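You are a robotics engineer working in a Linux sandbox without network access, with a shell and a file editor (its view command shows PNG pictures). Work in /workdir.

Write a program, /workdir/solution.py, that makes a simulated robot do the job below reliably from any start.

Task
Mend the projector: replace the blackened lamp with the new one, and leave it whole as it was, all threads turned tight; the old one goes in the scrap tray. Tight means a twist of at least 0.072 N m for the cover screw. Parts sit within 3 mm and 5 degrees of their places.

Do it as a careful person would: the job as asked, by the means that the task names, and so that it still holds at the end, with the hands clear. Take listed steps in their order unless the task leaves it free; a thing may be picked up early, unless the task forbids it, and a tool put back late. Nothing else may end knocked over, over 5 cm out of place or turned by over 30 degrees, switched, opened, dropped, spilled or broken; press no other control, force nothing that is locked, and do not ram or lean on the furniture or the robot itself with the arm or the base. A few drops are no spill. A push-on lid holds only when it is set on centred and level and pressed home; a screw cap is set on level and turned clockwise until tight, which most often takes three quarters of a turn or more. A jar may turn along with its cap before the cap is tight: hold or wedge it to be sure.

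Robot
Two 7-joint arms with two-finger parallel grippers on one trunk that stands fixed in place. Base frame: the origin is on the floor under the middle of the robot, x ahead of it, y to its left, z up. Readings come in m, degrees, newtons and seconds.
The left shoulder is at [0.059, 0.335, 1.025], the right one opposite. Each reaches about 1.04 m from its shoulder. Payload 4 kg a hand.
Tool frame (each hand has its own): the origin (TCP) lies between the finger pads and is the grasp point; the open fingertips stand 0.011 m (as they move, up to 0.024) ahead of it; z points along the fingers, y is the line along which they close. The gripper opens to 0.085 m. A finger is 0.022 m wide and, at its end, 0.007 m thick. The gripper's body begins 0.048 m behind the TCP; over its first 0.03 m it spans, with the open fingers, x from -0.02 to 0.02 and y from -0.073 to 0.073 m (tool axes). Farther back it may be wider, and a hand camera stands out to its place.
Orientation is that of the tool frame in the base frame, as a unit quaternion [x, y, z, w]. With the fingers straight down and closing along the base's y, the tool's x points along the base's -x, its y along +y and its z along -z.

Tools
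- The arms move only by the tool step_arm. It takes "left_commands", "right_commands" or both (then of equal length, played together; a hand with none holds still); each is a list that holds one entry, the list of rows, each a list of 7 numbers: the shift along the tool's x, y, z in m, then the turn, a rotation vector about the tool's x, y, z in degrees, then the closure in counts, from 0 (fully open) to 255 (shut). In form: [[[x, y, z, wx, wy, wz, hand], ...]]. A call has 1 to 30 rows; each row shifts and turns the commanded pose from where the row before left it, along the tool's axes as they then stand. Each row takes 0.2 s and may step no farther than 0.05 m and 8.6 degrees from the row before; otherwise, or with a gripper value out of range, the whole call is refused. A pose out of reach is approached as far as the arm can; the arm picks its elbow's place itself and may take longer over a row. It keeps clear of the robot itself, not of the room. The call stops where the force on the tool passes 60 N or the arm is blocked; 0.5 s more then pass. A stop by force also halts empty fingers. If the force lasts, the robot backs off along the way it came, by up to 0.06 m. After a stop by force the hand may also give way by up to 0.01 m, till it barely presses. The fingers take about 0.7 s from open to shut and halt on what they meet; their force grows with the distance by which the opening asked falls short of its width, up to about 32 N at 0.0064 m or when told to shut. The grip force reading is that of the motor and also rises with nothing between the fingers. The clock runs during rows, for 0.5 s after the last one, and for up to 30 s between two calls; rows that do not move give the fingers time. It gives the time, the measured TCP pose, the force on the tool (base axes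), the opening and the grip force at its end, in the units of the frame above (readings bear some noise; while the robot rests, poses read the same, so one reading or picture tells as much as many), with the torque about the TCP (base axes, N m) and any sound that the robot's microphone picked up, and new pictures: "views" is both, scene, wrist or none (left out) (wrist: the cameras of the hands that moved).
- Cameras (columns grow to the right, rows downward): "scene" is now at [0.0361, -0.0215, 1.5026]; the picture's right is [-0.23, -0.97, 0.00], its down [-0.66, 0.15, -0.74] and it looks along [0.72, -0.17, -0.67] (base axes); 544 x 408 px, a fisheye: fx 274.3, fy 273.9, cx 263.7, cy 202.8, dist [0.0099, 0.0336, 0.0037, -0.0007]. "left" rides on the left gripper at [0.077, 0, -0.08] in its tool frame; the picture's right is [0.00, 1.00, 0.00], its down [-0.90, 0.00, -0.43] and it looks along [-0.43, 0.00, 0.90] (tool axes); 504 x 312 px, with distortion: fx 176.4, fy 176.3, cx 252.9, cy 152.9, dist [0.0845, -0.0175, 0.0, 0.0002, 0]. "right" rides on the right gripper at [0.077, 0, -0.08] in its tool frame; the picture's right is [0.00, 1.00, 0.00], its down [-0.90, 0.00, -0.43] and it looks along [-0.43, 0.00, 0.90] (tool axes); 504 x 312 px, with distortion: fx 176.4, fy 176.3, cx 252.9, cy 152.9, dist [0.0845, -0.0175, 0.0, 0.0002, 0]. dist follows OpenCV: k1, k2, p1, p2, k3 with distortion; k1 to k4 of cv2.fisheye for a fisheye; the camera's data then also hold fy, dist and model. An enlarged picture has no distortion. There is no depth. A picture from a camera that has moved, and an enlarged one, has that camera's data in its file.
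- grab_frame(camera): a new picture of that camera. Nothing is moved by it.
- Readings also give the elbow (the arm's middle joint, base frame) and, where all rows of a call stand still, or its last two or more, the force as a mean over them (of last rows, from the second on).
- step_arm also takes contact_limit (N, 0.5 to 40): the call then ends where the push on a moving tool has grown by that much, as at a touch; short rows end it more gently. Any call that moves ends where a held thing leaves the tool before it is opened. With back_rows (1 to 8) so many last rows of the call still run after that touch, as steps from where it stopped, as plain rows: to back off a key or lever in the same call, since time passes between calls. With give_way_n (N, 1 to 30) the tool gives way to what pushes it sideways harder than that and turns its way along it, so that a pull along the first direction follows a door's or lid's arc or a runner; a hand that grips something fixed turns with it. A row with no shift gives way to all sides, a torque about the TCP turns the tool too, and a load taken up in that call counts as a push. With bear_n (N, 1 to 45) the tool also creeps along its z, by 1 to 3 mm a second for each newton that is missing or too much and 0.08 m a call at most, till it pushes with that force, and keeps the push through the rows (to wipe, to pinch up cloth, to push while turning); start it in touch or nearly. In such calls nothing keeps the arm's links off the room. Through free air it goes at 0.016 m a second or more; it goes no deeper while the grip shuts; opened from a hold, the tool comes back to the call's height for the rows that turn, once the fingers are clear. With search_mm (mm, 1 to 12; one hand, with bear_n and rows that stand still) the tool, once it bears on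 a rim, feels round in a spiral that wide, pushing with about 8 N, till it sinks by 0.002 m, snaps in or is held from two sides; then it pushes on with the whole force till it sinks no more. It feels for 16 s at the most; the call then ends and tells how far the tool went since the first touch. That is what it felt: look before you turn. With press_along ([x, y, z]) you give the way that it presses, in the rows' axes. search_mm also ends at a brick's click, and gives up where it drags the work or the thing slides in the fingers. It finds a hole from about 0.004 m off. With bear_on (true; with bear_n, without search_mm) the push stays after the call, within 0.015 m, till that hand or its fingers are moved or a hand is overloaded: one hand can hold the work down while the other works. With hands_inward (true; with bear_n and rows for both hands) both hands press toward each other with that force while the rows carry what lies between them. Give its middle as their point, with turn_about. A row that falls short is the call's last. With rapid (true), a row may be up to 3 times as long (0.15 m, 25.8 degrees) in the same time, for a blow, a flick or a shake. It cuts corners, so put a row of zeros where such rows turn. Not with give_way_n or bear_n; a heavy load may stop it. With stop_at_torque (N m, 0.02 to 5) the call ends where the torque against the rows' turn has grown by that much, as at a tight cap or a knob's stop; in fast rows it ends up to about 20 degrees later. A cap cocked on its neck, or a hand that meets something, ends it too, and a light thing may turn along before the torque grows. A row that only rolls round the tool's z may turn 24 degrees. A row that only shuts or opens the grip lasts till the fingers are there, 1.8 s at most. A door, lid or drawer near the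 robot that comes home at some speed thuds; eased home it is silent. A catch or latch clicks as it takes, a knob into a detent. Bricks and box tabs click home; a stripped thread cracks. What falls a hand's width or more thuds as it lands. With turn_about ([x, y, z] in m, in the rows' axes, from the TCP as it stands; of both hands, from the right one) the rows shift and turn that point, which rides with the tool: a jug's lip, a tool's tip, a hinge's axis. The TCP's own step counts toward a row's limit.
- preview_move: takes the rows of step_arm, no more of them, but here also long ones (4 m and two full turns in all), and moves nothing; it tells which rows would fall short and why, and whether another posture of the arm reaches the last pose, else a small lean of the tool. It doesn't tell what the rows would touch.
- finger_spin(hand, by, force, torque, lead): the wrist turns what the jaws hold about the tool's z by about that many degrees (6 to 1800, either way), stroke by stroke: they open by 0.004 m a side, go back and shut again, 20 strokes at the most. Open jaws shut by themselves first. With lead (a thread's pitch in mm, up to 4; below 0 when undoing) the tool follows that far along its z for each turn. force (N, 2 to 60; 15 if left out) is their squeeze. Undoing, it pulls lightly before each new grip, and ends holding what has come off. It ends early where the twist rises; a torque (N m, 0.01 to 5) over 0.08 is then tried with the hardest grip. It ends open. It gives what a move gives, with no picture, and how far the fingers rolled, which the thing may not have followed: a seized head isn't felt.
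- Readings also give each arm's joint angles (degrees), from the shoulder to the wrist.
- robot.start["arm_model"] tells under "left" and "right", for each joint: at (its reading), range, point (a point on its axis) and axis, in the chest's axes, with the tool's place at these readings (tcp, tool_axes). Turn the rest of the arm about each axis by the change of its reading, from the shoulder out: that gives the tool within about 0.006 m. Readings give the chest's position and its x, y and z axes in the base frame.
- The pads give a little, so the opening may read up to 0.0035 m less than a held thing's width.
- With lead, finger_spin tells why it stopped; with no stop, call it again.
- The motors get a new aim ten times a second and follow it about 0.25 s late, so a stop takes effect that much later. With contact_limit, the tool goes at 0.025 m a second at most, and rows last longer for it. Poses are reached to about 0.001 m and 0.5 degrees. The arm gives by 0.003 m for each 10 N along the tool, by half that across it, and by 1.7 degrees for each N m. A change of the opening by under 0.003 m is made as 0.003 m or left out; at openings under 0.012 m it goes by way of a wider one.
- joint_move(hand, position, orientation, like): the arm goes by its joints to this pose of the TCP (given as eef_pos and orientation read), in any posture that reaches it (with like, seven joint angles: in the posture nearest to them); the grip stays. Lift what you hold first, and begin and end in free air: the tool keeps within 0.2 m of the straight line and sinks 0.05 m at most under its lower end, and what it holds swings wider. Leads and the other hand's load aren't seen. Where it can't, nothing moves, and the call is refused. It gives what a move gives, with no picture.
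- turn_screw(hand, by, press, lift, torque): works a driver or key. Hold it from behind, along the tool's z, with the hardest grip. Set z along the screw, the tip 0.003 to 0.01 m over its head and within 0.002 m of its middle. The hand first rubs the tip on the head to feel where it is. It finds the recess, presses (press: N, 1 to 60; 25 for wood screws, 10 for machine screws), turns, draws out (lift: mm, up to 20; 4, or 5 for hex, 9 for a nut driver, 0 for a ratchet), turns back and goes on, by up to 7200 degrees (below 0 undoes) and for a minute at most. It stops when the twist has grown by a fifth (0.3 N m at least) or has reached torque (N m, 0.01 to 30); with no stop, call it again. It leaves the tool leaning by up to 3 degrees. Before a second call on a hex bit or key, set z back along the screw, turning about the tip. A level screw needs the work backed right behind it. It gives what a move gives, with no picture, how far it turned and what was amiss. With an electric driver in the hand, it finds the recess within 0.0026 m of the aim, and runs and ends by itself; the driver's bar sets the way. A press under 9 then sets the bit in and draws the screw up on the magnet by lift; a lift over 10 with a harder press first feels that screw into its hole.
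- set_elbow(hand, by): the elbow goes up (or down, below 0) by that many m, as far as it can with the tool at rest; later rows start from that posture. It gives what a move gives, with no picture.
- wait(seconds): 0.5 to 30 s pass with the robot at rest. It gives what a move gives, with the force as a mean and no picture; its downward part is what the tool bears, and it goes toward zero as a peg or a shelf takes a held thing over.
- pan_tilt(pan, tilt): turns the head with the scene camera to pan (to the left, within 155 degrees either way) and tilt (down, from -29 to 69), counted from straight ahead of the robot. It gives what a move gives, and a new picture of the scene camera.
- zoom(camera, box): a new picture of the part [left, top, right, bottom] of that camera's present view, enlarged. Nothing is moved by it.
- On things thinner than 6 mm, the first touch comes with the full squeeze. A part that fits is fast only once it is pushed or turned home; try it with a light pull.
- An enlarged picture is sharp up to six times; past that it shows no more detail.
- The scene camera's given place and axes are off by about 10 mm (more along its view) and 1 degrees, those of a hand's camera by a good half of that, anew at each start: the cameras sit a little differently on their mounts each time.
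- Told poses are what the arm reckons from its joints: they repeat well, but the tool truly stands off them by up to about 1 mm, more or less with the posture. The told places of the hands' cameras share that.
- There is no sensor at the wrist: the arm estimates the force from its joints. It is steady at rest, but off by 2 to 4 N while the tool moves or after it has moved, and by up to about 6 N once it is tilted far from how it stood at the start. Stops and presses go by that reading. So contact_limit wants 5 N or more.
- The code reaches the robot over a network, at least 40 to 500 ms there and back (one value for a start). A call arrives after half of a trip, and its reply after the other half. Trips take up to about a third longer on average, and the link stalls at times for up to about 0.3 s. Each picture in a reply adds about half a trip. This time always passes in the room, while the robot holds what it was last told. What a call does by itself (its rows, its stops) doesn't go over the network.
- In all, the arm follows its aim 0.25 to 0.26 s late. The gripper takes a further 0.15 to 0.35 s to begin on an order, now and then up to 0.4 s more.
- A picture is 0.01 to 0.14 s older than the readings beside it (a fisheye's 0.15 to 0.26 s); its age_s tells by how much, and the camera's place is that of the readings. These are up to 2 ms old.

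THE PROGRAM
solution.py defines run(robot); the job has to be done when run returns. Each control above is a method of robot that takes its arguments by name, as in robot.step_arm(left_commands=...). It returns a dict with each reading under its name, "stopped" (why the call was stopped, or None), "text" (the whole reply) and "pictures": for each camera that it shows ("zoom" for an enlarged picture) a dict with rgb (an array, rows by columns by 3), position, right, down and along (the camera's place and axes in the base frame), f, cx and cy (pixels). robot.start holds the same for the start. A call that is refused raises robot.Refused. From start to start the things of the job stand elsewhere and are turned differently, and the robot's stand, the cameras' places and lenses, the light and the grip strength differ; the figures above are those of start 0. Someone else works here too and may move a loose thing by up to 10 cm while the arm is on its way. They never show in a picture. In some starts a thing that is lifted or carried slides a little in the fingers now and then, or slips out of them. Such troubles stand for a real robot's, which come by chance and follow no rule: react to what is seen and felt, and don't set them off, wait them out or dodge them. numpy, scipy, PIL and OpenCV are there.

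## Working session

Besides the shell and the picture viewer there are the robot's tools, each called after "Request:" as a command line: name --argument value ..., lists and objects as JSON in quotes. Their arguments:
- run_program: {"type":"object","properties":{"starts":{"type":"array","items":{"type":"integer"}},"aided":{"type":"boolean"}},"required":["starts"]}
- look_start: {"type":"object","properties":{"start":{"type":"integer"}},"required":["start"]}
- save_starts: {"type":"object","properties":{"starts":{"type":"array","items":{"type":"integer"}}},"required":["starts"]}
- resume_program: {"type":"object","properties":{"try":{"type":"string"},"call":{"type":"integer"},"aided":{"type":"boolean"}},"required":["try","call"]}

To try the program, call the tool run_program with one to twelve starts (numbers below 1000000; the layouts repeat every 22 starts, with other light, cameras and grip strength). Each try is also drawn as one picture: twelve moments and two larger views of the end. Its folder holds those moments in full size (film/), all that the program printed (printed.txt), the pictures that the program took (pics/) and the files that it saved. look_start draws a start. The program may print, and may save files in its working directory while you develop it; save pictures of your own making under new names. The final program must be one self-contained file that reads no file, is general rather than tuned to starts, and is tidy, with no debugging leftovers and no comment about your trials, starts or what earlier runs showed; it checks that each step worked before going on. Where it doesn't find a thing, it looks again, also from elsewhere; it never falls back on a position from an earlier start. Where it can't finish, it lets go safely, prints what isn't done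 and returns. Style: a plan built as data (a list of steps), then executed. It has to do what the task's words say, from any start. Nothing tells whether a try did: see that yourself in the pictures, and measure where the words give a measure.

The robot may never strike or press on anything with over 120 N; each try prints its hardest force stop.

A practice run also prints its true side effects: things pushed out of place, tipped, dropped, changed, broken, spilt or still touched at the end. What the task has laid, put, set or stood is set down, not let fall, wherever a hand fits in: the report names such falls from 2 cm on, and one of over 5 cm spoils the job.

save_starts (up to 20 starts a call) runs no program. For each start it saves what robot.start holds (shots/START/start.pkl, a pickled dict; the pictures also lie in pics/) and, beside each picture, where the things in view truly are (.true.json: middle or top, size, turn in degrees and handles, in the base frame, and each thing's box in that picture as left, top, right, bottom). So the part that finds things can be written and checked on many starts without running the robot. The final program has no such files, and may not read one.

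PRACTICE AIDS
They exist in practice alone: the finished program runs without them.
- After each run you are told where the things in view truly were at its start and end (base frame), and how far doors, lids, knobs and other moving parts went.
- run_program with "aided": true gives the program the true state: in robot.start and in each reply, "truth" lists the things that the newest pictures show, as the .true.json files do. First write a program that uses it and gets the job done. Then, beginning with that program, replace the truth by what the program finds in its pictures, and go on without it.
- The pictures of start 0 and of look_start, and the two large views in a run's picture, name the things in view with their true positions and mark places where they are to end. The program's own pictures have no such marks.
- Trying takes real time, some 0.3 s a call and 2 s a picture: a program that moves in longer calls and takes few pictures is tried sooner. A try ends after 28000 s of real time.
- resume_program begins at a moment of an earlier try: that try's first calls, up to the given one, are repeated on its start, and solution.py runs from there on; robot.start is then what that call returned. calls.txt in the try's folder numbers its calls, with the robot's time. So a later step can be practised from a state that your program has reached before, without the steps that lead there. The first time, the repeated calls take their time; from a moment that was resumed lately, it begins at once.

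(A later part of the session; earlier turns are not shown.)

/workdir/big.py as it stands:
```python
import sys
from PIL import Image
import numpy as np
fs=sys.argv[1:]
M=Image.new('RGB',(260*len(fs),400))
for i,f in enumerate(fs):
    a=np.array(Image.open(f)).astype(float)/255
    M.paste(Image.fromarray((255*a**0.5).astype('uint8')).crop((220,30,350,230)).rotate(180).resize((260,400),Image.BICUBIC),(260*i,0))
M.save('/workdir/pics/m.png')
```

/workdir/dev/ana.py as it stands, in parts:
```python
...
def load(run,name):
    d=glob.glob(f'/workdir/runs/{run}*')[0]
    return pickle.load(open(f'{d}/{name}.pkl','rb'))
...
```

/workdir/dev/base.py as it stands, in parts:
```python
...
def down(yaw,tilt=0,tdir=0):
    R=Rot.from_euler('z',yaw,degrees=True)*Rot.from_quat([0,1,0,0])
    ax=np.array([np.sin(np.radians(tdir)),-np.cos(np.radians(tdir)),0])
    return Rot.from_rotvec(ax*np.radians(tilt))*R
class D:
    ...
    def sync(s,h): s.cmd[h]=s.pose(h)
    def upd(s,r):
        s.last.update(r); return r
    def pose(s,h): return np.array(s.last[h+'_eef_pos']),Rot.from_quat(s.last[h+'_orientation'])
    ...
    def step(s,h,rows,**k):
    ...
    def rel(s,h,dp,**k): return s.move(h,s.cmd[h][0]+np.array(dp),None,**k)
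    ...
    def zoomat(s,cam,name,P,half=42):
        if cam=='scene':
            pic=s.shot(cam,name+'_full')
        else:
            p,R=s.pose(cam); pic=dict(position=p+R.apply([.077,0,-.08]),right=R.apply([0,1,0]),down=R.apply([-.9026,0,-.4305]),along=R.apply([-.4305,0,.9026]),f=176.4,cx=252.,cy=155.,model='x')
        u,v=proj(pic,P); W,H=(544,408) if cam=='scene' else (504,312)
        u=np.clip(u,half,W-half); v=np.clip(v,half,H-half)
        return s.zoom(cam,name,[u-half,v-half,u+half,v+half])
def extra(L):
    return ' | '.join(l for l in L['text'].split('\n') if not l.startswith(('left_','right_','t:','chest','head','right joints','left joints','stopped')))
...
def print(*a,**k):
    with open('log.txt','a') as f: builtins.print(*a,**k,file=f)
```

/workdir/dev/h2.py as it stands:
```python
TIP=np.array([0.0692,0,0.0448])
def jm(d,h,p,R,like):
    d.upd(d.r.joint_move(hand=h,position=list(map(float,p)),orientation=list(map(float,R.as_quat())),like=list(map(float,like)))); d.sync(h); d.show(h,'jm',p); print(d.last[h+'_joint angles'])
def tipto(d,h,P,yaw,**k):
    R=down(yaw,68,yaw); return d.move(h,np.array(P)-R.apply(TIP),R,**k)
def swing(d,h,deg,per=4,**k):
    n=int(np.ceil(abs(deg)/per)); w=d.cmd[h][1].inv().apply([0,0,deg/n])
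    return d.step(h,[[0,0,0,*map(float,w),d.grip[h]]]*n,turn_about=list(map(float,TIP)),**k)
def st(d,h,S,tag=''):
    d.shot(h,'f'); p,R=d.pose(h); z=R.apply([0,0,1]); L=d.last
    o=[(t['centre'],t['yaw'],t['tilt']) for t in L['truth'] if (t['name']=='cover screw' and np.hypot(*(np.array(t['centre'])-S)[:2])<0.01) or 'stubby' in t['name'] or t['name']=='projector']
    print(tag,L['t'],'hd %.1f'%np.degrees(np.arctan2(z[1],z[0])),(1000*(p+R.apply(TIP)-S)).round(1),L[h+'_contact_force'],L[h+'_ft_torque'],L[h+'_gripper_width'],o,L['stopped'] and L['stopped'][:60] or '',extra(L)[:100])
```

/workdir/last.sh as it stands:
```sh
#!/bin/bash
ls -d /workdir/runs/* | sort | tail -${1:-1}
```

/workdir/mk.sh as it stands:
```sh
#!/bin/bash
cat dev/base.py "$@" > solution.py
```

```bash
cd /workdir && R=$(./last.sh) && cut -c1-220 $R/log.txt && python3 big.py $R/a[0-5].png
```

```text
move right t 59.6 pos [0.6553, -0.0492, 0.9987] err [-0.3  0.4  0.8] F [0.2, 0.1, -2.0] T [0.17, -0.03, 0.14] w 0.036 g 31.5 j7 -16.1  
move right t 60.9 pos [0.655, -0.0492, 0.9723] err [-0.6  0.4  0.4] F [-0.8, 0.0, -2.9] T [0.34, -0.27, 0.05] w 0.036 g 31.6 j7 -11.7  
 60.9 hd 48.0 [-0.4  0.   4.3] [-0.8, 0.0, -2.9] [0.34, -0.27, 0.05] 0.036 [([0.638, 0.055, 0.81], -82.0, 0), ([0.666, -0.038, 0.882], -82.0, 0), ([0.665, -0.039, 0.94], -137.0, 83)]  
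move right t 64.5 pos [0.6548, -0.0495, 0.9669] err [-0.8  0.1  7. ] F [-1.9, -0.3, -2.0] T [0.26, -0.23, 0.06] w 0.036 g 31.3 j7 -11.1 STOP stopped in row 10 (right hand): the force on the tool changed by as much as was
 64.5 hd 48.1 [-0.7 -0.3 -1.1] [-1.9, -0.3, -2.0] [0.26, -0.23, 0.06] 0.036 [([0.638, 0.055, 0.81], -82.0, 0), ([0.666, -0.038, 0.882], -82.0, 0), ([0.665, -0.039, 0.935], -137.0, 83)] stopped in row 10 (right hand): the
move right t 66.3 pos [0.6555, -0.0505, 0.9653] err [ 0.7 -1.   3.4] F [-2.6, -2.4, 3.7] T [0.21, -0.12, 0.08] w 0.036 g 31.3 j7 -10.4  
 66.3 hd 47.9 [ 0.5 -1.2 -2.6] [-2.6, -2.4, 3.7] [0.21, -0.12, 0.08] 0.036 [([0.638, 0.055, 0.81], -82.0, 0), ([0.666, -0.038, 0.882], -82.0, 0), ([0.665, -0.04, 0.934], -136.0, 82)]  
 68.2 hd 54.5 [ 1.1 -0.4 -2.3] [-0.5, -3.5, 3.8] [0.22, -0.12, 0.32] 0.036 [([0.638, 0.055, 0.81], -82.0, 0), ([0.666, -0.037, 0.882], -82.0, 0), ([0.666, -0.04, 0.934], -129.0, 82)]  
 69.8 hd 61.5 [ 0.8 -0.4 -2.4] [0.9, -2.8, 3.5] [0.28, -0.21, 0.33] 0.0356 [([0.638, 0.055, 0.81], -82.0, 0), ([0.666, -0.037, 0.882], -82.0, 0), ([0.666, -0.04, 0.934], -120.0, 82)]  
 71.3 hd 68.8 [ 0.9 -0.4 -2.4] [0.5, -0.9, 2.6] [0.47, -0.41, 0.24] 0.0356 [([0.638, 0.055, 0.81], -82.0, 0), ([0.666, -0.037, 0.882], -82.0, 0), ([0.666, -0.04, 0.934], -112.0, 82)]  
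 73.2 hd 75.5 [ 0.9 -0.4 -2.4] [0.6, 0.3, 3.0] [0.23, -0.31, 0.17] 0.0356 [([0.638, 0.055, 0.81], -82.0, 0), ([0.666, -0.037, 0.882], -82.0, 0), ([0.666, -0.04, 0.934], -105.0, 82)]  
 74.7 hd 82.9 [ 0.8 -0.6 -2.9] [-0.5, -0.8, 2.9] [0.42, -0.32, 0.06] 0.0356 [([0.638, 0.055, 0.81], -82.0, 0), ([0.666, -0.037, 0.882], -82.0, 0), ([0.666, -0.04, 0.933], -98.0, 82)]  
 76.3 hd 89.6 [ 0.6 -0.7 -3.4] [-0.7, 1.3, 0.9] [0.44, -0.35, -0.08] 0.0356 [([0.638, 0.055, 0.81], -82.0, 0), ([0.666, -0.037, 0.882], -82.0, 0), ([0.666, -0.04, 0.933], -89.0, 82)]  
 78.2 hd 96.7 [ 0.9 -0.8 -3.3] [0.0, 2.0, 0.4] [0.2, -0.26, 0.06] 0.0356 [([0.638, 0.055, 0.81], -82.0, 0), ([0.666, -0.037, 0.882], -78.0, 0), ([0.667, -0.041, 0.933], -83.0, 83)]  
 79.8 hd 103.6 [ 1.  -0.7 -3.2] [-0.3, 0.3, 0.4] [0.32, -0.23, 0.08] 0.0356 [([0.638, 0.055, 0.81], -82.0, 0), ([0.666, -0.037, 0.882], -71.0, 0), ([0.667, -0.04, 0.933], -73.0, 82)]  
 81.4 hd 110.5 [ 1.4 -1.1 -3.4] [0.4, 1.5, -1.5] [0.44, -0.24, 0.05] 0.0356 [([0.638, 0.055, 0.81], -82.0, 0), ([0.666, -0.037, 0.882], -64.0, 0), ([0.667, -0.041, 0.933], -64.0, 83)]  
[-3.1, 74.7, -18.8, 27.2, -46.3, 99.5, -73.6]
```

View /workdir/pics/m.png

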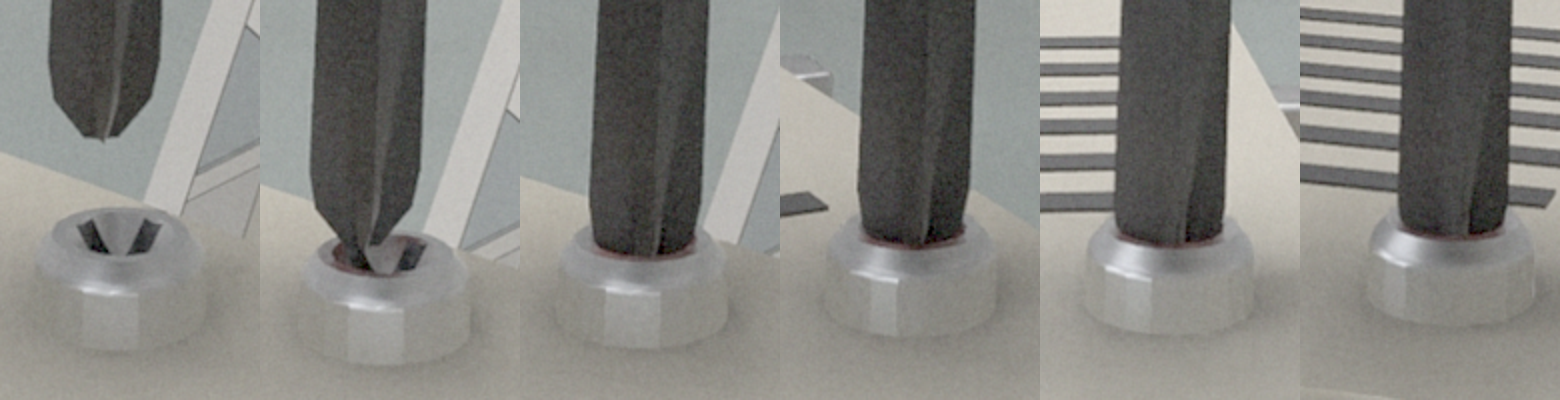

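```bash
cd /workdir && cat > dev/e18.py <<'EOF'
def run(robot):
    d=D(robot); h='right'; d.grip[h]=255
    S=np.array([0.666,-0.038,0.887])
    ax=list(map(float,d.cmd[h][1].inv().apply([0,0,-1])))
    for rep in range(2):
        for i in range(11):
            swing(d,h,-6,per=3,bear_n=10,press_along=ax); st(d,h,S)
            if i%4==2: d.zoomat(h,'a%d'%(3*rep+i//4),S,26)
        d.rel(h,[0,0,0.015]); d.sync(h); st(d,h,S)
        if rep==0:
            tipto(d,h,S+[0.0007,-0.0007,0.004],108,step=0.01); tipto(d,h,S+[0.0007,-0.0007,-0.008],108,step=0.001,contact_limit=5); st(d,h,S)
EOF
./mk.sh dev/h2.py dev/e18.py; tail -2 $(./last.sh)/calls.txt
```

```text
56 81.7 s grab_frame
57 82.0 s zoom
```

Request:
resume_program --try "023_start0" --call 56 --aided true

```text
start 0: the program ran to its end; ended at 128 s after 57 calls; force stops 0; side effects: pj driver is still touched; picture: runs/024_start0/film.png
truly, at the start (base frame, m): projector middle [0.638, 0.055, 0.81], turned -82.0 degrees; lamp middle [0.787, -0.163, 0.776], turned 168.0 degrees; lamp cover middle [0.646, -0.004, 0.843], turned -82.0 degrees; cover screw middle [0.666, -0.038, 0.882], turned -82.0 degrees; cover screw middle [0.626, 0.03, 0.882], turned -82.0 degrees; scrap tray top [0.707, 0.282, 0.744], turned -72.0 degrees; scrap tray middle [0.707, 0.282, 0.752], turned -72.0 degrees; stubby screwdriver middle [0.673, -0.19, 0.764], turned -84.0 degrees; projector board middle [0.675, -0.25, 0.75], turned -84.0 degrees
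truly, at the end (base frame, m): projector middle [0.638, 0.055, 0.811], turned -82.0 degrees; lamp middle [0.788, -0.163, 0.776], turned 168.0 degrees; lamp cover middle [0.646, -0.003, 0.844], turned -82.0 degrees; cover screw middle [0.665, -0.037, 0.883], turned -127.0 degrees; cover screw middle [0.626, 0.031, 0.883], turned -82.0 degrees; scrap tray top [0.707, 0.282, 0.744], turned -72.0 degrees; stubby screwdriver middle [0.664, -0.038, 0.934], turned -137.0 degrees; projector board middle [0.675, -0.25, 0.75], turned -84.0 degrees; projector leaflet middle [0.964, -0.013, 0.873], turned -83.0 degrees; scrap tray middle [0.707, 0.282, 0.752], turned -72.0 degrees
```

```bash
cd /workdir && R=$(./last.sh) && cut -c1-330 $R/log.txt | sed 's/(\[0.638, 0.055, 0.81\], -82.0, 0), //' && python3 big.py $R/a[0-5].png
```

```text
 83.1 hd 104.3 [ 1.   1.6 -3.5] [1.0, 1.1, 9.3] [0.86, 0.0, 0.39] 0.0356 [([0.666, -0.037, 0.882], -70.0, 0), ([0.667, -0.04, 0.933], -72.0, 81)]  
 84.6 hd 98.8 [ 1.   2.6 -3.6] [0.4, 2.2, 9.7] [0.76, -0.11, 0.28] 0.0356 [([0.666, -0.037, 0.882], -75.0, 0), ([0.667, -0.039, 0.933], -79.0, 81)]  
 86.2 hd 92.7 [ 1.3  2.9 -3.3] [2.3, 2.0, 8.7] [1.0, -0.18, 0.5] 0.0356 [([0.666, -0.037, 0.882], -77.0, 0), ([0.666, -0.039, 0.933], -84.0, 81)]  
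 88.1 hd 86.6 [ 1.3  2.7 -3.5] [1.9, 0.9, 10.7] [0.87, -0.41, 0.36] 0.0356 [([0.666, -0.037, 0.882], -80.0, 0), ([0.666, -0.039, 0.933], -91.0, 80)]  
 89.7 hd 80.7 [ 1.4  2.7 -3.6] [0.8, 1.8, 8.7] [0.96, -0.45, 0.09] 0.0356 [([0.666, -0.037, 0.882], -86.0, 0), ([0.666, -0.039, 0.933], -96.0, 80)]  
 91.3 hd 75.0 [ 1.6  2.6 -3.6] [1.3, 1.6, 9.2] [1.01, -0.4, 0.28] 0.0356 [([0.666, -0.037, 0.882], -92.0, 0), ([0.666, -0.038, 0.933], -102.0, 80)]  
 92.8 hd 68.8 [ 2.1  2.7 -3.9] [3.5, 1.6, 9.0] [0.85, -0.54, 0.46] 0.0356 [([0.666, -0.038, 0.882], -98.0, 0), ([0.666, -0.038, 0.933], -107.0, 80)]  
 94.8 hd 62.9 [ 2.2  2.4 -3.5] [0.9, 0.2, 8.2] [0.88, -0.64, 0.34] 0.0356 [([0.666, -0.037, 0.882], -104.0, 0), ([0.666, -0.038, 0.933], -112.0, 80)]  
 96.4 hd 57.2 [ 2.1  2.3 -3.7] [1.1, -0.4, 7.1] [0.66, -0.61, 0.42] 0.0356 [([0.666, -0.038, 0.882], -110.0, 0), ([0.666, -0.038, 0.933], -119.0, 80)]  
 97.9 hd 51.0 [ 2.4  1.7 -3.7] [0.0, -3.0, 7.6] [0.74, -0.6, 0.67] 0.0356 [([0.666, -0.037, 0.882], -116.0, 0), ([0.666, -0.038, 0.933], -125.0, 79)]  
 99.4 hd 44.9 [ 2.6  1.4 -3.6] [1.6, -2.6, 9.2] [0.51, -0.39, 0.8] 0.0356 [([0.666, -0.037, 0.882], -122.0, 0), ([0.665, -0.038, 0.933], -129.0, 80)]  
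move right t 101.2 pos [0.6541, -0.0469, 0.965] err [ -1.5  -0.7 -14.2] F [2.1, -0.7, -11.6] T [0.27, -0.08, 0.54] w 0.0356 g 30.3 j7 -5.0  
 101.2 hd 44.9 [-0.9 -0.3 -3.2] [2.1, -0.7, -11.6] [0.27, -0.08, 0.54] 0.0356 [([0.666, -0.038, 0.882], -122.0, 0), ([0.664, -0.039, 0.933], -129.0, 81)]  
move right t 104.8 pos [0.6717, -0.0542, 0.9771] err [ 0.2 -0.6  5.2] F [-1.0, 2.9, -1.8] T [-0.04, -0.25, 0.15] w 0.0351 g 30.4 j7 -73.4  
move right t 107.9 pos [0.6715, -0.0535, 0.966] err [-0.   0.1  6.1] F [-0.4, 2.0, -0.6] T [0.17, -0.14, 0.21] w 0.0351 g 30.0 j7 -72.2  
 107.9 hd 107.3 [ 1.1 -0.1 -1.9] [-0.4, 2.0, -0.6] [0.17, -0.14, 0.21] 0.0351 [([0.666, -0.038, 0.882], -122.0, 0), ([0.668, -0.041, 0.934], -72.0, 82)]  
 109.5 hd 101.6 [ 0.5  2.  -2.7] [-1.1, 1.2, 6.6] [0.51, 0.08, 0.21] 0.0351 [([0.666, -0.038, 0.882], -122.0, 0), ([0.667, -0.04, 0.934], -80.0, 81)]  
 111.1 hd 95.7 [ 0.7  3.  -2.9] [-0.2, 1.4, 9.6] [0.54, 0.08, 0.35] 0.0351 [([0.666, -0.038, 0.882], -122.0, 0), ([0.666, -0.039, 0.934], -87.0, 81)]  
 112.6 hd 89.6 [ 0.8  3.3 -2.9] [-0.3, 2.7, 7.3] [0.84, -0.04, 0.28] 0.0351 [([0.666, -0.038, 0.882], -122.0, 0), ([0.666, -0.039, 0.934], -93.0, 80)]  
 114.7 hd 83.5 [ 1.3  3.8 -2.9] [-2.0, 0.6, 9.5] [0.92, -0.18, 0.18] 0.0351 [([0.666, -0.038, 0.882], -122.0, 0), ([0.666, -0.039, 0.934], -99.0, 80)]  
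 116.2 hd 77.9 [ 1.7  3.7 -2.8] [-0.7, 1.0, 7.9] [1.01, -0.23, 0.27] 0.0351 [([0.666, -0.038, 0.882], -122.0, 0), ([0.666, -0.039, 0.934], -104.0, 80)]  
 117.8 hd 71.1 [ 2.3  3.7 -2.8] [1.0, 0.4, 8.8] [1.03, -0.44, 0.23] 0.0351 [([0.666, -0.038, 0.882], -122.0, 0), ([0.666, -0.038, 0.934], -109.0, 80)]  
 119.5 hd 65.0 [ 2.7  3.4 -2.8] [-1.1, 1.7, 11.0] [0.75, -0.41, 0.09] 0.0351 [([0.666, -0.038, 0.882], -122.0, 0), ([0.666, -0.039, 0.934], -116.0, 80)]  
 121.4 hd 59.6 [ 2.5  2.6 -3.1] [-0.3, 1.4, 9.1] [0.78, -0.56, 0.07] 0.0351 [([0.666, -0.038, 0.882], -122.0, 0), ([0.666, -0.038, 0.934], -121.0, 80)]  
 122.9 hd 53.1 [ 2.7  2.5 -3.8] [-0.3, 0.8, 7.1] [0.56, -0.57, 0.21] 0.0351 [([0.666, -0.038, 0.882], -122.0, 0), ([0.665, -0.038, 0.933], -124.0, 80)]  
 124.5 hd 47.2 [ 2.5  2.  -4.1] [0.0, 1.3, 7.8] [0.46, -0.48, 0.11] 0.0351 [([0.666, -0.038, 0.882], -122.0, 0), ([0.665, -0.038, 0.933], -131.0, 80)]  
 126.1 hd 41.8 [ 3.   1.5 -4. ] [0.1, -1.5, 9.1] [0.5, -0.29, 0.75] 0.0351 [([0.666, -0.038, 0.882], -127.0, 0), ([0.665, -0.038, 0.933], -136.0, 80)]  
move right t 127.8 pos [0.6534, -0.0473, 0.9643] err [ -1.7  -1.  -14.4] F [1.8, 0.6, -12.8] T [0.46, -0.24, 0.55] w 0.0351 g 28.8 j7 1.6  
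 127.8 hd 41.7 [-0.8 -0.3 -3.8] [1.8, 0.6, -12.8] [0.46, -0.24, 0.55] 0.0351 [([0.665, -0.038, 0.882], -127.0, 0), ([0.664, -0.039, 0.933], -137.0, 81)]  
```

View /workdir/pics/m.png

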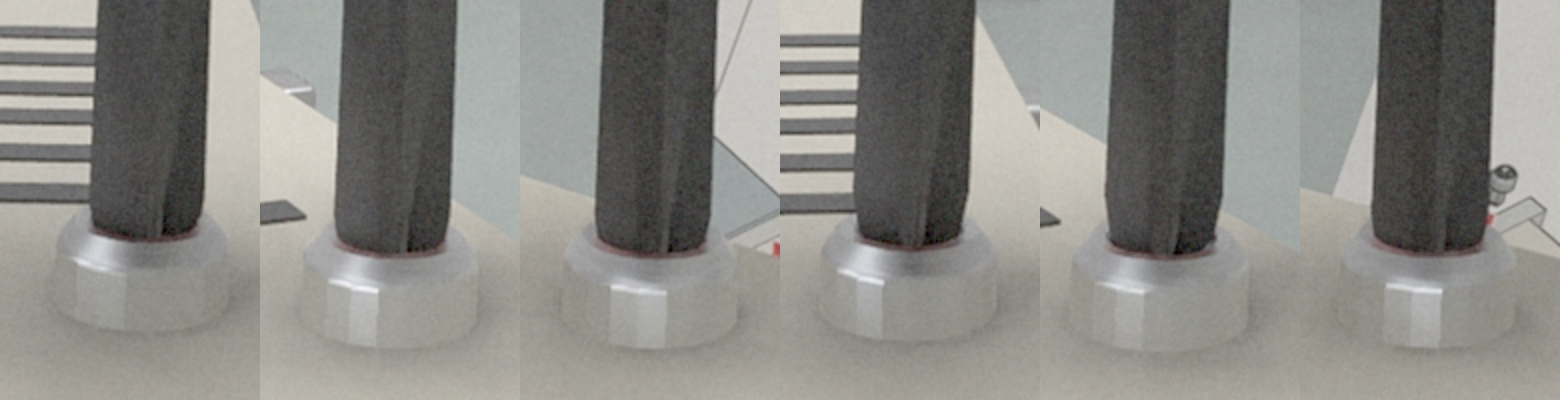

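```bash
cd /workdir && cat > dev/e19.py <<'EOF'
def run(robot):
    d=D(robot); h='right'; d.grip[h]=255
    S=np.array([0.666,-0.038,0.887])
    ax=list(map(float,d.cmd[h][1].inv().apply([0,0,-1])))
    for rep in range(2):
        for i in range(9):
            swing(d,h,-8,per=2,bear_n=12,press_along=ax); st(d,h,S); print('      ',d.last[h+'_joint angles'])
        swing(d,h,5); st(d,h,S)
        d.rel(h,[0,0,0.02]); d.sync(h); st(d,h,S)
        if rep==0:
            tipto(d,h,S+[0.0007,-0.0007,0.01],70,step=0.01); tipto(d,h,S+[0.0007,-0.0007,-0.008],70,step=0.001,contact_limit=5); st(d,h,S)
EOF
./mk.sh dev/h2.py dev/e19.py; tail -4 $(./last.sh)/calls.txt; python3 - <<'EOF'
import json,glob,numpy as np
for s in range(22):
    T={}
    for f in glob.glob(f'/workdir/shots/{s}/pics/*.true.json'):
        for t in json.load(open(f))['things']:
            if 'centre' in t: T[t['name']]=t
    g=lambda n:('%.2f %5.2f %4.0f'%(*T[n]['centre'][:2],T[n]['yaw']) if n in T else '      -       ')
    print('%2d'%s,'cov',g('lamp cover'),'| drv',g('stubby screwdriver'),'| brd',g('projector board'),'| lamp',g('lamp'),T.get('lamp',{}).get('tilt'),'| tray',g('scrap tray'),'| leaf',g('projector leaflet'))
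EOF
```

```text
110 126.3 s grab_frame
111 126.7 s zoom
112 127.8 s step_arm
113 128.1 s grab_frame
 0 cov 0.65 -0.00  -82 | drv 0.67 -0.19  -84 | brd 0.68 -0.25  -84 | lamp 0.79 -0.16  168 0 | tray 0.71  0.28  -72 | leaf       -       
 1 cov 0.56  0.39  -62 | drv 0.76  0.33  -50 | brd       -        | lamp 0.82  0.43  -78 0 | tray 0.44  0.66  -56 | leaf       -       
 2 cov 0.61  0.09  -76 | drv       -        | brd       -        | lamp 0.84 -0.05  -90 90 | tray 0.67  0.38 -122 | leaf       -       
 3 cov 0.63 -0.01 -117 | drv       -        | brd       -        | lamp 0.84 -0.18  -92 0 | tray       -        | leaf       -       
 4 cov 0.65 -0.01  -86 | drv 0.72 -0.20  -84 | brd       -        | lamp 0.82 -0.14   -8 0 | tray       -        | leaf       -       
 5 cov 0.64 -0.03 -100 | drv 0.70 -0.19  -91 | brd 0.70 -0.25  -91 | lamp 0.80 -0.20  113 0 | tray       -        | leaf       -       
 6 cov 0.67  0.08 -116 | drv 0.68 -0.10  -87 | brd 0.68 -0.17  -87 | lamp 0.73 -0.06   50 0 | tray       -        | leaf       -       
 7 cov 0.64 -0.01  -69 | drv 0.68 -0.19  -86 | brd       -        | lamp 0.80 -0.16   41 0 | tray       -        | leaf       -       
 8 cov 0.59  0.00  -78 | drv 0.65 -0.18  -84 | brd 0.65 -0.24  -84 | lamp 0.71 -0.17   93 0 | tray       -        | leaf       -       
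 9 cov 0.58  0.08 -107 | drv 0.67 -0.10  -90 | brd 0.67 -0.15  -90 | lamp 0.81 -0.06  116 0 | tray 0.69  0.41  -80 | leaf       -       
10 cov 0.56  0.39  -45 | drv       -        | brd       -        | lamp 0.84  0.48  145 90 | tray 0.48  0.66  -41 | leaf       -       
11 cov 0.67  0.03 -100 | drv       -        | brd       -        | lamp 0.76 -0.15   42 0 | tray 0.69  0.32 -112 | leaf       -       
12 cov 0.59 -0.02 -105 | drv 0.68 -0.21  -84 | brd 0.68 -0.27  -84 | lamp 0.74 -0.15   43 0 | tray       -        | leaf       -       
13 cov 0.71  0.08  -77 | drv 0.66 -0.09  -89 | brd 0.65 -0.15  -89 | lamp 0.59 -0.04   70 0 | tray       -        | leaf       -       
14 cov 0.64 -0.03  -89 | drv 0.73 -0.21  -91 | brd       -        | lamp 0.81 -0.18  -91 0 | tray       -        | leaf       -       
15 cov 0.56  0.01  -92 | drv 0.67 -0.16  -87 | brd 0.67 -0.22  -87 | lamp 0.78 -0.14   48 0 | tray 0.72  0.26 -107 | leaf       -       
16 cov 0.60  0.41  -31 | drv       -        | brd       -        | lamp 0.68  0.32 -106 0 | tray 0.43  0.69  -32 | leaf       -       
17 cov 0.65 -0.02 -113 | drv       -        | brd       -        | lamp 0.73 -0.16   39 0 | tray 0.68  0.27 -102 | leaf       -       
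18 cov 0.60  0.09  -79 | drv       -        | brd       -        | lamp 0.83 -0.03   93 90 | tray 0.68  0.39 -110 | leaf       -       
19 cov 0.58 -0.03 -111 | drv       -        | brd       -        | lamp 0.82 -0.19    0 0 | tray       -        | leaf       -       
20 cov 0.70 -0.12  -78 | drv 0.67 -0.32  -95 | brd 0.66 -0.37  -95 | lamp 0.84 -0.31  -97 90 | tray 0.68  0.17 -100 | leaf       -       
21 cov 0.70  0.08  -99 | drv 0.66 -0.09  -86 | brd 0.66 -0.15  -86 | lamp 0.71 -0.07   23 0 | tray 0.68  0.40 -121 | leaf       -       
```

Request:
resume_program --try "024_start0" --call 111 --aided true

```text
start 0: the program ran to its end; ended at 176 s after 47 calls; force stops 0; side effects: pj driver is still touched; picture: runs/025_start0/film.png
truly, at the start (base frame, m): projector middle [0.638, 0.055, 0.81], turned -82.0 degrees; lamp middle [0.787, -0.163, 0.776], turned 168.0 degrees; lamp cover middle [0.646, -0.004, 0.843], turned -82.0 degrees; cover screw middle [0.666, -0.038, 0.882], turned -82.0 degrees; cover screw middle [0.626, 0.03, 0.882], turned -82.0 degrees; scrap tray top [0.707, 0.282, 0.744], turned -72.0 degrees; scrap tray middle [0.707, 0.282, 0.752], turned -72.0 degrees; stubby screwdriver middle [0.673, -0.19, 0.764], turned -84.0 degrees; projector board middle [0.675, -0.25, 0.75], turned -84.0 degrees
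truly, at the end (base frame, m): projector middle [0.638, 0.055, 0.81], turned -82.0 degrees; lamp middle [0.788, -0.163, 0.776], turned 168.0 degrees; lamp cover middle [0.646, -0.004, 0.843], turned -82.0 degrees; cover screw middle [0.666, -0.038, 0.882], turned 165.0 degrees; cover screw middle [0.626, 0.03, 0.882], turned -82.0 degrees; scrap tray top [0.707, 0.282, 0.744], turned -72.0 degrees; stubby screwdriver middle [0.665, -0.038, 0.948], turned -169.0 degrees; projector board middle [0.675, -0.25, 0.75], turned -84.0 degrees; projector leaflet middle [0.964, -0.013, 0.873], turned -83.0 degrees; scrap tray middle [0.707, 0.282, 0.752], turned -72.0 degrees
```

```bash
cd /workdir && R=$(./last.sh) && cut -c1-330 $R/log.txt | sed 's/(\[0.638, 0.055, 0.81\], -82.0, 0), //'
```

```text
 128.4 hd 33.9 [ 3.2  0.9 -4. ] [-2.1, -2.4, 10.0] [0.44, -0.37, 0.83] 0.0351 [([0.666, -0.038, 0.882], -135.0, 0), ([0.665, -0.038, 0.933], -143.0, 80)]  
       [6.4, 38.2, -17.9, 119.5, -168.2, 43.4, 8.3]
 130.3 hd 25.9 [ 3.   0.4 -3.9] [-1.3, -2.2, 10.9] [0.45, -0.47, 0.77] 0.0351 [([0.666, -0.038, 0.882], -143.0, 0), ([0.665, -0.038, 0.933], -151.0, 80)]  
       [34.7, 36.3, 12.4, 121.3, -174.7, 46.1, -8.1]
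 132.3 hd 18.0 [ 3.1 -0.2 -3.5] [-2.7, -5.4, 13.0] [0.45, -0.07, 1.24] 0.0351 [([0.666, -0.038, 0.882], -151.0, 0), ([0.665, -0.038, 0.933], -159.0, 79)]  
       [63.9, 43.8, 46.3, 121.0, -175.0, 41.9, -32.8]
 134.3 hd 9.9 [ 2.3 -0.6 -3.2] [-2.8, -5.4, 10.7] [0.35, -0.36, 1.35] 0.0351 [([0.666, -0.038, 0.882], -158.0, 0), ([0.665, -0.038, 0.933], -167.0, 79)]  
       [77.5, 52.2, 61.6, 118.2, -175.6, 31.3, -49.1]
 136.2 hd 2.1 [ 1.9 -0.7 -3.2] [-2.2, -4.7, 12.8] [0.21, 0.11, 1.4] 0.0351 [([0.666, -0.038, 0.882], -166.0, 0), ([0.665, -0.037, 0.933], -172.0, 80)]  
       [84.4, 58.9, 69.0, 113.8, -175.7, 19.1, -60.4]
 138.1 hd -6.0 [ 1.3 -0.2 -3.3] [-1.9, -4.6, 13.3] [0.29, 0.37, 1.44] 0.0351 [([0.666, -0.038, 0.882], -173.0, 0), ([0.665, -0.037, 0.933], -176.0, 80)]  
       [87.8, 63.4, 72.3, 107.6, -176.0, 4.9, -68.0]
 140.1 hd -13.6 [ 1.3  0.3 -3.5] [-1.6, -2.5, 10.6] [0.07, 0.23, 1.13] 0.0356 [([0.666, -0.038, 0.882], -180.0, 0), ([0.665, -0.036, 0.933], 178.0, 80)]  
       [88.8, 66.6, 73.5, 100.6, -175.9, -8.6, -73.9]
 142.0 hd -21.8 [ 0.8 -0.2 -3.7] [-3.5, -2.8, 11.4] [-0.03, 0.05, 1.42] 0.0356 [([0.666, -0.038, 0.882], 172.0, 0), ([0.665, -0.036, 0.933], 173.0, 80)]  
       [87.7, 68.9, 73.4, 91.7, -175.9, -23.3, -78.0]
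 143.9 hd -29.8 [ 0.6  0.2 -3.7] [-3.6, -1.4, 11.7] [-0.05, 0.4, 1.43] 0.0356 [([0.666, -0.038, 0.882], 165.0, 0), ([0.666, -0.036, 0.933], 167.0, 80)]  
       [85.1, 71.0, 72.6, 82.0, -175.8, -37.4, -82.0]
 145.5 hd -26.1 [ 2.8 -1.  -3.9] [0.0, 0.3, 10.4] [0.04, 0.25, 0.25] 0.0356 [([0.666, -0.038, 0.882], 165.0, 0), ([0.667, -0.037, 0.933], 165.0, 78)]  
move right t 146.9 pos [0.6548, -0.0292, 0.9773] err [ 1.9 -0.8 -6.7] F [2.0, -0.4, 0.8] T [0.17, 0.53, -0.04] w 0.0356 g 30.8 j7 -86.8  
 146.9 hd -26.3 [ 1.2 -0.6  9.3] [2.0, -0.4, 0.8] [0.17, 0.53, -0.04] 0.0356 [([0.666, -0.038, 0.882], 165.0, 0), ([0.666, -0.037, 0.946], 167.0, 78)]  
move right t 150.8 pos [0.6612, -0.0535, 0.9779] err [-0.2 -0.1 -0. ] F [-0.3, 1.3, -3.0] T [0.39, -0.17, 0.31] w 0.0356 g 30.5 j7 -55.1  
move right t 154.8 pos [0.6618, -0.0529, 0.9667] err [0.4 0.5 6.8] F [-0.1, 1.3, -1.7] T [0.43, -0.12, 0.33] w 0.0356 g 31.0 j7 -53.8 STOP stopped in row 16 (right hand): the force on the tool changed by as much as was asked; the 
 154.8 hd 70.0 [ 1.3 -0.4 -1.3] [-0.1, 1.3, -1.7] [0.43, -0.12, 0.33] 0.0356 [([0.666, -0.038, 0.882], 165.0, 0), ([0.667, -0.041, 0.936], -107.0, 78)] stopped in row 16 (right hand): the force on the tool change 
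 156.8 hd 62.1 [ 3.   0.9 -1.3] [1.1, -1.2, 9.9] [0.72, -0.32, 0.31] 0.0356 [([0.666, -0.038, 0.882], 165.0, 0), ([0.667, -0.041, 0.936], -115.0, 78)]  
       [37.9, 56.6, 59.4, 103.7, -121.0, 93.5, -52.1]
 158.7 hd 54.1 [ 3.5  0.7 -1.2] [0.3, -3.0, 10.7] [0.51, -0.28, 0.35] 0.0356 [([0.666, -0.038, 0.882], 165.0, 0), ([0.667, -0.041, 0.936], -123.0, 78)]  
       [43.0, 54.3, 59.8, 110.5, -126.4, 86.8, -52.1]
 160.7 hd 45.5 [ 4.   0.3 -1.3] [1.6, -1.4, 9.8] [0.66, -0.55, 0.32] 0.0356 [([0.666, -0.038, 0.882], 165.0, 0), ([0.667, -0.041, 0.936], -130.0, 78)]  
       [49.2, 52.5, 60.4, 116.4, -133.7, 79.1, -52.0]
 162.6 hd 38.0 [ 4.7  0.1 -1.3] [1.0, -2.9, 9.3] [0.61, -0.51, 0.45] 0.0356 [([0.666, -0.038, 0.882], 165.0, 0), ([0.667, -0.041, 0.936], -139.0, 77)]  
       [55.3, 51.5, 60.9, 119.9, -141.0, 71.1, -53.0]
 164.6 hd 29.7 [ 5.1 -0.4 -1.2] [2.7, -2.2, 13.1] [0.33, -0.48, 0.37] 0.0356 [([0.666, -0.038, 0.882], 165.0, 0), ([0.667, -0.041, 0.936], -147.0, 78)]  
       [62.5, 51.6, 61.8, 122.2, -150.4, 61.9, -53.8]
 166.5 hd 21.5 [ 5.2 -1.3 -1. ] [1.9, -3.1, 13.9] [0.12, 0.02, 0.4] 0.0356 [([0.666, -0.038, 0.882], 165.0, 0), ([0.667, -0.04, 0.936], -154.0, 77)]  
       [69.9, 52.2, 63.4, 121.9, -158.5, 50.2, -55.5]
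 168.5 hd 13.6 [ 5.  -1.6 -1. ] [2.3, -4.2, 9.6] [0.22, -0.48, 0.48] 0.0356 [([0.666, -0.038, 0.882], 165.0, 0), ([0.667, -0.04, 0.936], -160.0, 78)]  
       [76.8, 54.5, 65.5, 120.1, -167.0, 38.7, -57.3]
 170.5 hd 5.5 [ 4.6 -1.8 -1.1] [2.9, -3.2, 13.3] [0.06, -0.16, 0.19] 0.0356 [([0.666, -0.038, 0.882], 165.0, 0), ([0.666, -0.04, 0.936], -168.0, 78)]  
       [82.6, 57.9, 68.3, 116.3, -174.1, 25.7, -59.8]
 172.4 hd -2.4 [ 3.6 -2.3 -1. ] [1.6, -3.7, 10.8] [0.02, -0.33, 0.34] 0.0356 [([0.666, -0.038, 0.882], 165.0, 0), ([0.666, -0.04, 0.936], -174.0, 78)]  
       [86.6, 61.7, 71.4, 110.7, -176.7, 11.6, -64.5]
 173.9 hd 2.2 [ 3.6 -1.8 -1. ] [0.6, -3.5, 11.5] [-0.03, -0.27, 0.28] 0.0356 [([0.666, -0.038, 0.882], 165.0, 0), ([0.666, -0.04, 0.936], -170.0, 78)]  
move right t 176.0 pos [0.652, -0.0372, 0.9792] err [-0.8  1.9 -7.5] F [-1.5, -1.6, -1.7] T [0.2, -0.01, 0.28] w 0.0356 g 30.7 j7 -72.6  
 176.0 hd 2.4 [ 1.5 -0.3 11.2] [-1.5, -1.6, -1.7] [0.2, -0.01, 0.28] 0.0356 [([0.666, -0.038, 0.882], 165.0, 0), ([0.665, -0.038, 0.948], -169.0, 78)]  
```

```bash
cd /workdir && cat > dev/e20.py <<'EOF'
def get(d,name,cams=('right','scene')):
    for c in cams:
        r=d.r.grab_frame(camera=c)
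        for t in r.get('truth') or []:
            if t['name']==name and 'centre' in t: return t
def carry(d,h,name):
    p0,R0=d.cmd[h]; prev=None
    for dp in ([0,0,.02],[0,0,.06],[0,0,.16],[-.1,0,.2],[-.1,-.15,.2],[-.15,.1,.22],[-.1,-.15,.2],[-.15,.1,.22],[0,0,.2],[0,0,.02]):
        rows=d.rows(h,p0+dp,R0,0.025); r=d.step(h,rows[:30]); t=get(d,name); p,R=d.pose(h)
        rel=(1000*R.inv().apply(t['centre']-p)).round(0) if t else None
        if prev is None or rel is None or np.abs(rel-prev).max()>1.5 or r['stopped']: print('   ',name,dp,d.last['t'],rel,t and (t['centre'],t['yaw'],t['tilt']),d.last[h+'_gripper_width'],d.last[h+'_grip_force'],extra(d.last)[:200],r['stopped'])
        prev=rel
        if r['stopped']: return False
    d.step(h,d.rows(h,p0+[0,0,.001],R0,0.005)); return True
def run(robot):
    d=D(robot); h='right'; d.grip[h]=100; d.step(h,[[0]*6+[100]])
    d.upd(d.r.joint_move(hand=h,position=[.6,-.2,1.],orientation=list(map(float,down(96).as_quat())),like=[20,60,0,50,0,80,-110])); d.sync(h)
    t=get(d,'stubby screwdriver'); H=np.array(t['handles'][0]); H[2]=0.7645; y=t['yaw']+180
    R=down(y,10,y+180); z=R.apply([0,0,1])
    d.step(h,d.rows(h,H-0.07*z,R)); t2=get(d,'stubby screwdriver')
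    if np.abs(np.subtract(t2['centre'],t['centre'])).max()>.002: print('MOVED driver',t,t2); return
    d.step(h,d.rows(h,H-0.0155*z,R,0.01)); d.grip[h]=255; d.step(h,[[0]*6+[255]])
    if not carry(d,h,'stubby screwdriver'): return
    d.grip[h]=100; d.step(h,[[0]*6+[100]]); d.step(h,d.rows(h,H-0.12*z,R))
    t=get(d,'lamp'); P=np.array(t['centre']); r=P[:2]-[.06,-.335]; az=np.degrees(np.arctan2(r[1],r[0]))
    R=down(az+90,30,az); z=R.apply([0,0,1]); G=P+[0,0,.012]-0.008*z
    d.step(h,d.rows(h,G-0.06*z+[0,0,.03],R)); t2=get(d,'lamp')
    if np.abs(np.subtract(t2['centre'],t['centre'])).max()>.002: print('MOVED lamp',t,t2); return
    R=down(az+180,30,az); d.step(h,d.rows(h,G-0.06*z,R)); d.step(h,d.rows(h,G,R,.01)); d.grip[h]=186; d.step(h,[[0]*6+[186]])
    if not carry(d,h,'lamp'): return
    d.grip[h]=100; d.step(h,[[0]*6+[100]]); d.step(h,d.rows(h,G-0.12*z,R))
EOF
./mk.sh dev/e20.py
```

```text
(no output)
```

Request:
run_program --starts '[4,5,7,8,12,15,30,52]' --aided true

```text
start 4: the program ran to its end; ended at 88 s after 59 calls; force stops 0; side effects: none; picture: runs/026_start4/film.png
truly, at the start (base frame, m): projector middle [0.641, 0.046, 0.81], turned -86.0 degrees; lamp middle [0.822, -0.138, 0.776], turned -8.0 degrees; lamp cover middle [0.645, -0.013, 0.843], turned -86.0 degrees; scrap tray top [0.769, 0.275, 0.744], turned -98.0 degrees; stubby screwdriver middle [0.723, -0.2, 0.764], turned -84.0 degrees
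truly, at the end (base frame, m): projector middle [0.641, 0.046, 0.81], turned -86.0 degrees; lamp middle [0.823, -0.139, 0.776], turned -10.0 degrees; lamp cover middle [0.645, -0.013, 0.843], turned -86.0 degrees; scrap tray top [0.769, 0.275, 0.744], turned -98.0 degrees; stubby screwdriver middle [0.725, -0.2, 0.764], turned -83.0 degrees; projector board middle [0.725, -0.261, 0.75], turned -84.0 degrees; projector leaflet middle [1.034, -0.037, 0.873], turned -98.0 degrees

start 5: the program ran to its end; ended at 79 s after 59 calls; force stops 0; side effects: none; picture: runs/026_start5/film.png
truly, at the start (base frame, m): projector middle [0.65, 0.033, 0.81], turned -100.0 degrees; lamp middle [0.803, -0.198, 0.776], turned 113.0 degrees; lamp cover middle [0.639, -0.025, 0.843], turned -100.0 degrees; scrap tray top [0.757, 0.266, 0.744], turned -86.0 degrees; stubby screwdriver middle [0.705, -0.19, 0.764], turned -91.0 degrees; projector board middle [0.699, -0.25, 0.75], turned -91.0 degrees
truly, at the end (base frame, m): projector middle [0.65, 0.033, 0.81], turned -100.0 degrees; lamp middle [0.806, -0.199, 0.776], turned 110.0 degrees; lamp cover middle [0.639, -0.025, 0.843], turned -100.0 degrees; cover screw middle [0.648, -0.063, 0.882], turned -100.0 degrees; scrap tray top [0.757, 0.266, 0.744], turned -86.0 degrees; stubby screwdriver middle [0.707, -0.19, 0.764], turned -93.0 degrees; projector board middle [0.699, -0.25, 0.75], turned -91.0 degrees; projector leaflet middle [1.026, -0.014, 0.873], turned -77.0 degrees

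start 7: the program ran to its end; ended at 102 s after 59 calls; force stops 0; side effects: none; picture: runs/026_start7/film.png
truly, at the start (base frame, m): projector middle [0.618, 0.043, 0.81], turned -69.0 degrees; lamp middle [0.799, -0.164, 0.776], turned 41.0 degrees; lamp cover middle [0.64, -0.013, 0.843], turned -69.0 degrees; scrap tray top [0.684, 0.3, 0.744], turned -85.0 degrees; stubby screwdriver middle [0.684, -0.193, 0.764], turned -86.0 degrees
truly, at the end (base frame, m): projector middle [0.618, 0.043, 0.81], turned -69.0 degrees; lamp middle [0.799, -0.163, 0.776], turned 41.0 degrees; lamp cover middle [0.64, -0.013, 0.843], turned -69.0 degrees; cover screw middle [0.667, -0.041, 0.882], turned -69.0 degrees; scrap tray top [0.684, 0.3, 0.744], turned -85.0 degrees; stubby screwdriver middle [0.685, -0.193, 0.764], turned -86.0 degrees; projector board middle [0.683, -0.253, 0.75], turned -86.0 degrees; projector leaflet middle [0.98, 0.116, 0.873], turned -86.0 degrees

start 8: the program ran to its end; ended at 84 s after 59 calls; force stops 0; side effects: none; picture: runs/026_start8/film.png
truly, at the start (base frame, m): projector middle [0.574, 0.062, 0.81], turned -78.0 degrees; lamp middle [0.712, -0.168, 0.776], turned 93.0 degrees; lamp cover middle [0.586, 0.004, 0.843], turned -78.0 degrees; scrap tray top [0.669, 0.295, 0.744], turned -106.0 degrees; stubby screwdriver middle [0.649, -0.183, 0.764], turned -84.0 degrees; projector board middle [0.65, -0.243, 0.75], turned -84.0 degrees
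truly, at the end (base frame, m): projector middle [0.574, 0.062, 0.81], turned -78.0 degrees; lamp middle [0.713, -0.169, 0.776], turned 94.0 degrees; lamp cover middle [0.586, 0.004, 0.843], turned -78.0 degrees; cover screw middle [0.608, -0.028, 0.882], turned -78.0 degrees; scrap tray top [0.669, 0.295, 0.744], turned -106.0 degrees; stubby screwdriver middle [0.65, -0.182, 0.764], turned -85.0 degrees; projector board middle [0.651, -0.243, 0.75], turned -84.0 degrees

start 12: the program ran to its end; ended at 82 s after 59 calls; force stops 0; side effects: none; picture: runs/026_start12/film.png
truly, at the start (base frame, m): projector middle [0.611, 0.038, 0.81], turned -105.0 degrees; lamp middle [0.743, -0.15, 0.776], turned 43.0 degrees; lamp cover middle [0.595, -0.019, 0.843], turned -105.0 degrees; cover screw middle [0.6, -0.058, 0.882], turned -105.0 degrees; scrap tray top [0.682, 0.273, 0.744], turned -80.0 degrees; stubby screwdriver middle [0.676, -0.213, 0.764], turned -84.0 degrees; projector board middle [0.677, -0.273, 0.75], turned -84.0 degrees
truly, at the end (base frame, m): projector middle [0.611, 0.038, 0.81], turned -105.0 degrees; lamp middle [0.745, -0.151, 0.776], turned 43.0 degrees; lamp cover middle [0.595, -0.019, 0.843], turned -105.0 degrees; cover screw middle [0.6, -0.058, 0.882], turned -105.0 degrees; scrap tray top [0.682, 0.273, 0.744], turned -80.0 degrees; stubby screwdriver middle [0.677, -0.213, 0.764], turned -84.0 degrees; projector board middle [0.677, -0.273, 0.75], turned -84.0 degrees; projector leaflet middle [0.989, -0.017, 0.873], turned -86.0 degrees

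start 15: the program ran to its end; ended at 92 s after 59 calls; force stops 0; side effects: none; picture: runs/026_start15/film.png
truly, at the start (base frame, m): projector middle [0.566, 0.073, 0.81], turned -92.0 degrees; lamp middle [0.778, -0.141, 0.776], turned 48.0 degrees; lamp cover middle [0.564, 0.014, 0.843], turned -92.0 degrees; cover screw middle [0.579, -0.023, 0.882], turned -92.0 degrees; cover screw middle [0.55, 0.05, 0.882], turned -92.0 degrees; scrap tray top [0.722, 0.26, 0.744], turned -107.0 degrees; stubby screwdriver middle [0.668, -0.162, 0.764], turned -87.0 degrees; projector board middle [0.665, -0.222, 0.75], turned -87.0 degrees; scrap tray middle [0.722, 0.26, 0.752], turned -107.0 degrees
truly, at the end (base frame, m): projector middle [0.566, 0.073, 0.81], turned -92.0 degrees; lamp middle [0.778, -0.142, 0.776], turned 48.0 degrees; lamp cover middle [0.564, 0.014, 0.843], turned -92.0 degrees; cover screw middle [0.579, -0.023, 0.882], turned -92.0 degrees; cover screw middle [0.55, 0.05, 0.882], turned -92.0 degrees; scrap tray top [0.722, 0.26, 0.744], turned -107.0 degrees; stubby screwdriver middle [0.668, -0.161, 0.764], turned -87.0 degrees; projector board middle [0.665, -0.222, 0.75], turned -87.0 degrees; projector leaflet middle [0.968, 0.118, 0.873], turned -74.0 degrees; scrap tray middle [0.722, 0.26, 0.752], turned -107.0 degrees

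start 30: the program ran to its end; ended at 77 s after 59 calls; force stops 0; side effects: none; picture: runs/026_start30/film.png
truly, at the start (base frame, m): projector middle [0.574, 0.062, 0.81], turned -78.0 degrees; lamp middle [0.712, -0.168, 0.776], turned 93.0 degrees; lamp cover middle [0.586, 0.004, 0.843], turned -78.0 degrees; cover screw middle [0.608, -0.028, 0.882], turned -78.0 degrees; cover screw middle [0.564, 0.036, 0.882], turned -78.0 degrees; scrap tray top [0.669, 0.295, 0.744], turned -106.0 degrees; scrap tray middle [0.669, 0.295, 0.752], turned -106.0 degrees; stubby screwdriver middle [0.649, -0.183, 0.764], turned -84.0 degrees; projector board middle [0.65, -0.243, 0.75], turned -84.0 degrees
truly, at the end (base frame, m): projector middle [0.574, 0.062, 0.81], turned -78.0 degrees; lamp middle [0.713, -0.17, 0.776], turned 94.0 degrees; lamp cover middle [0.586, 0.004, 0.843], turned -78.0 degrees; cover screw middle [0.608, -0.028, 0.882], turned -78.0 degrees; cover screw middle [0.564, 0.036, 0.882], turned -78.0 degrees; scrap tray top [0.669, 0.295, 0.744], turned -106.0 degrees; stubby screwdriver middle [0.651, -0.183, 0.764], turned -85.0 degrees; projector board middle [0.651, -0.243, 0.75], turned -84.0 degrees; scrap tray middle [0.669, 0.295, 0.752], turned -106.0 degrees

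start 52: the program ran to its end; ended at 92 s after 59 calls; force stops 0; side effects: none; picture: runs/026_start52/film.png
truly, at the start (base frame, m): projector middle [0.574, 0.063, 0.81], turned -78.0 degrees; lamp middle [0.712, -0.168, 0.776], turned 93.0 degrees; lamp cover middle [0.586, 0.005, 0.843], turned -78.0 degrees; cover screw middle [0.608, -0.028, 0.882], turned -78.0 degrees; cover screw middle [0.564, 0.037, 0.882], turned -78.0 degrees; scrap tray top [0.669, 0.295, 0.744], turned -106.0 degrees; stubby screwdriver middle [0.649, -0.182, 0.764], turned -84.0 degrees; projector board middle [0.651, -0.243, 0.75], turned -84.0 degrees
truly, at the end (base frame, m): projector middle [0.574, 0.063, 0.81], turned -78.0 degrees; lamp middle [0.712, -0.169, 0.776], turned 94.0 degrees; lamp cover middle [0.586, 0.005, 0.843], turned -78.0 degrees; cover screw middle [0.608, -0.028, 0.882], turned -78.0 degrees; scrap tray top [0.669, 0.295, 0.744], turned -106.0 degrees; stubby screwdriver middle [0.65, -0.182, 0.764], turned -83.0 degrees; projector board middle [0.651, -0.243, 0.75], turned -84.0 degrees
```

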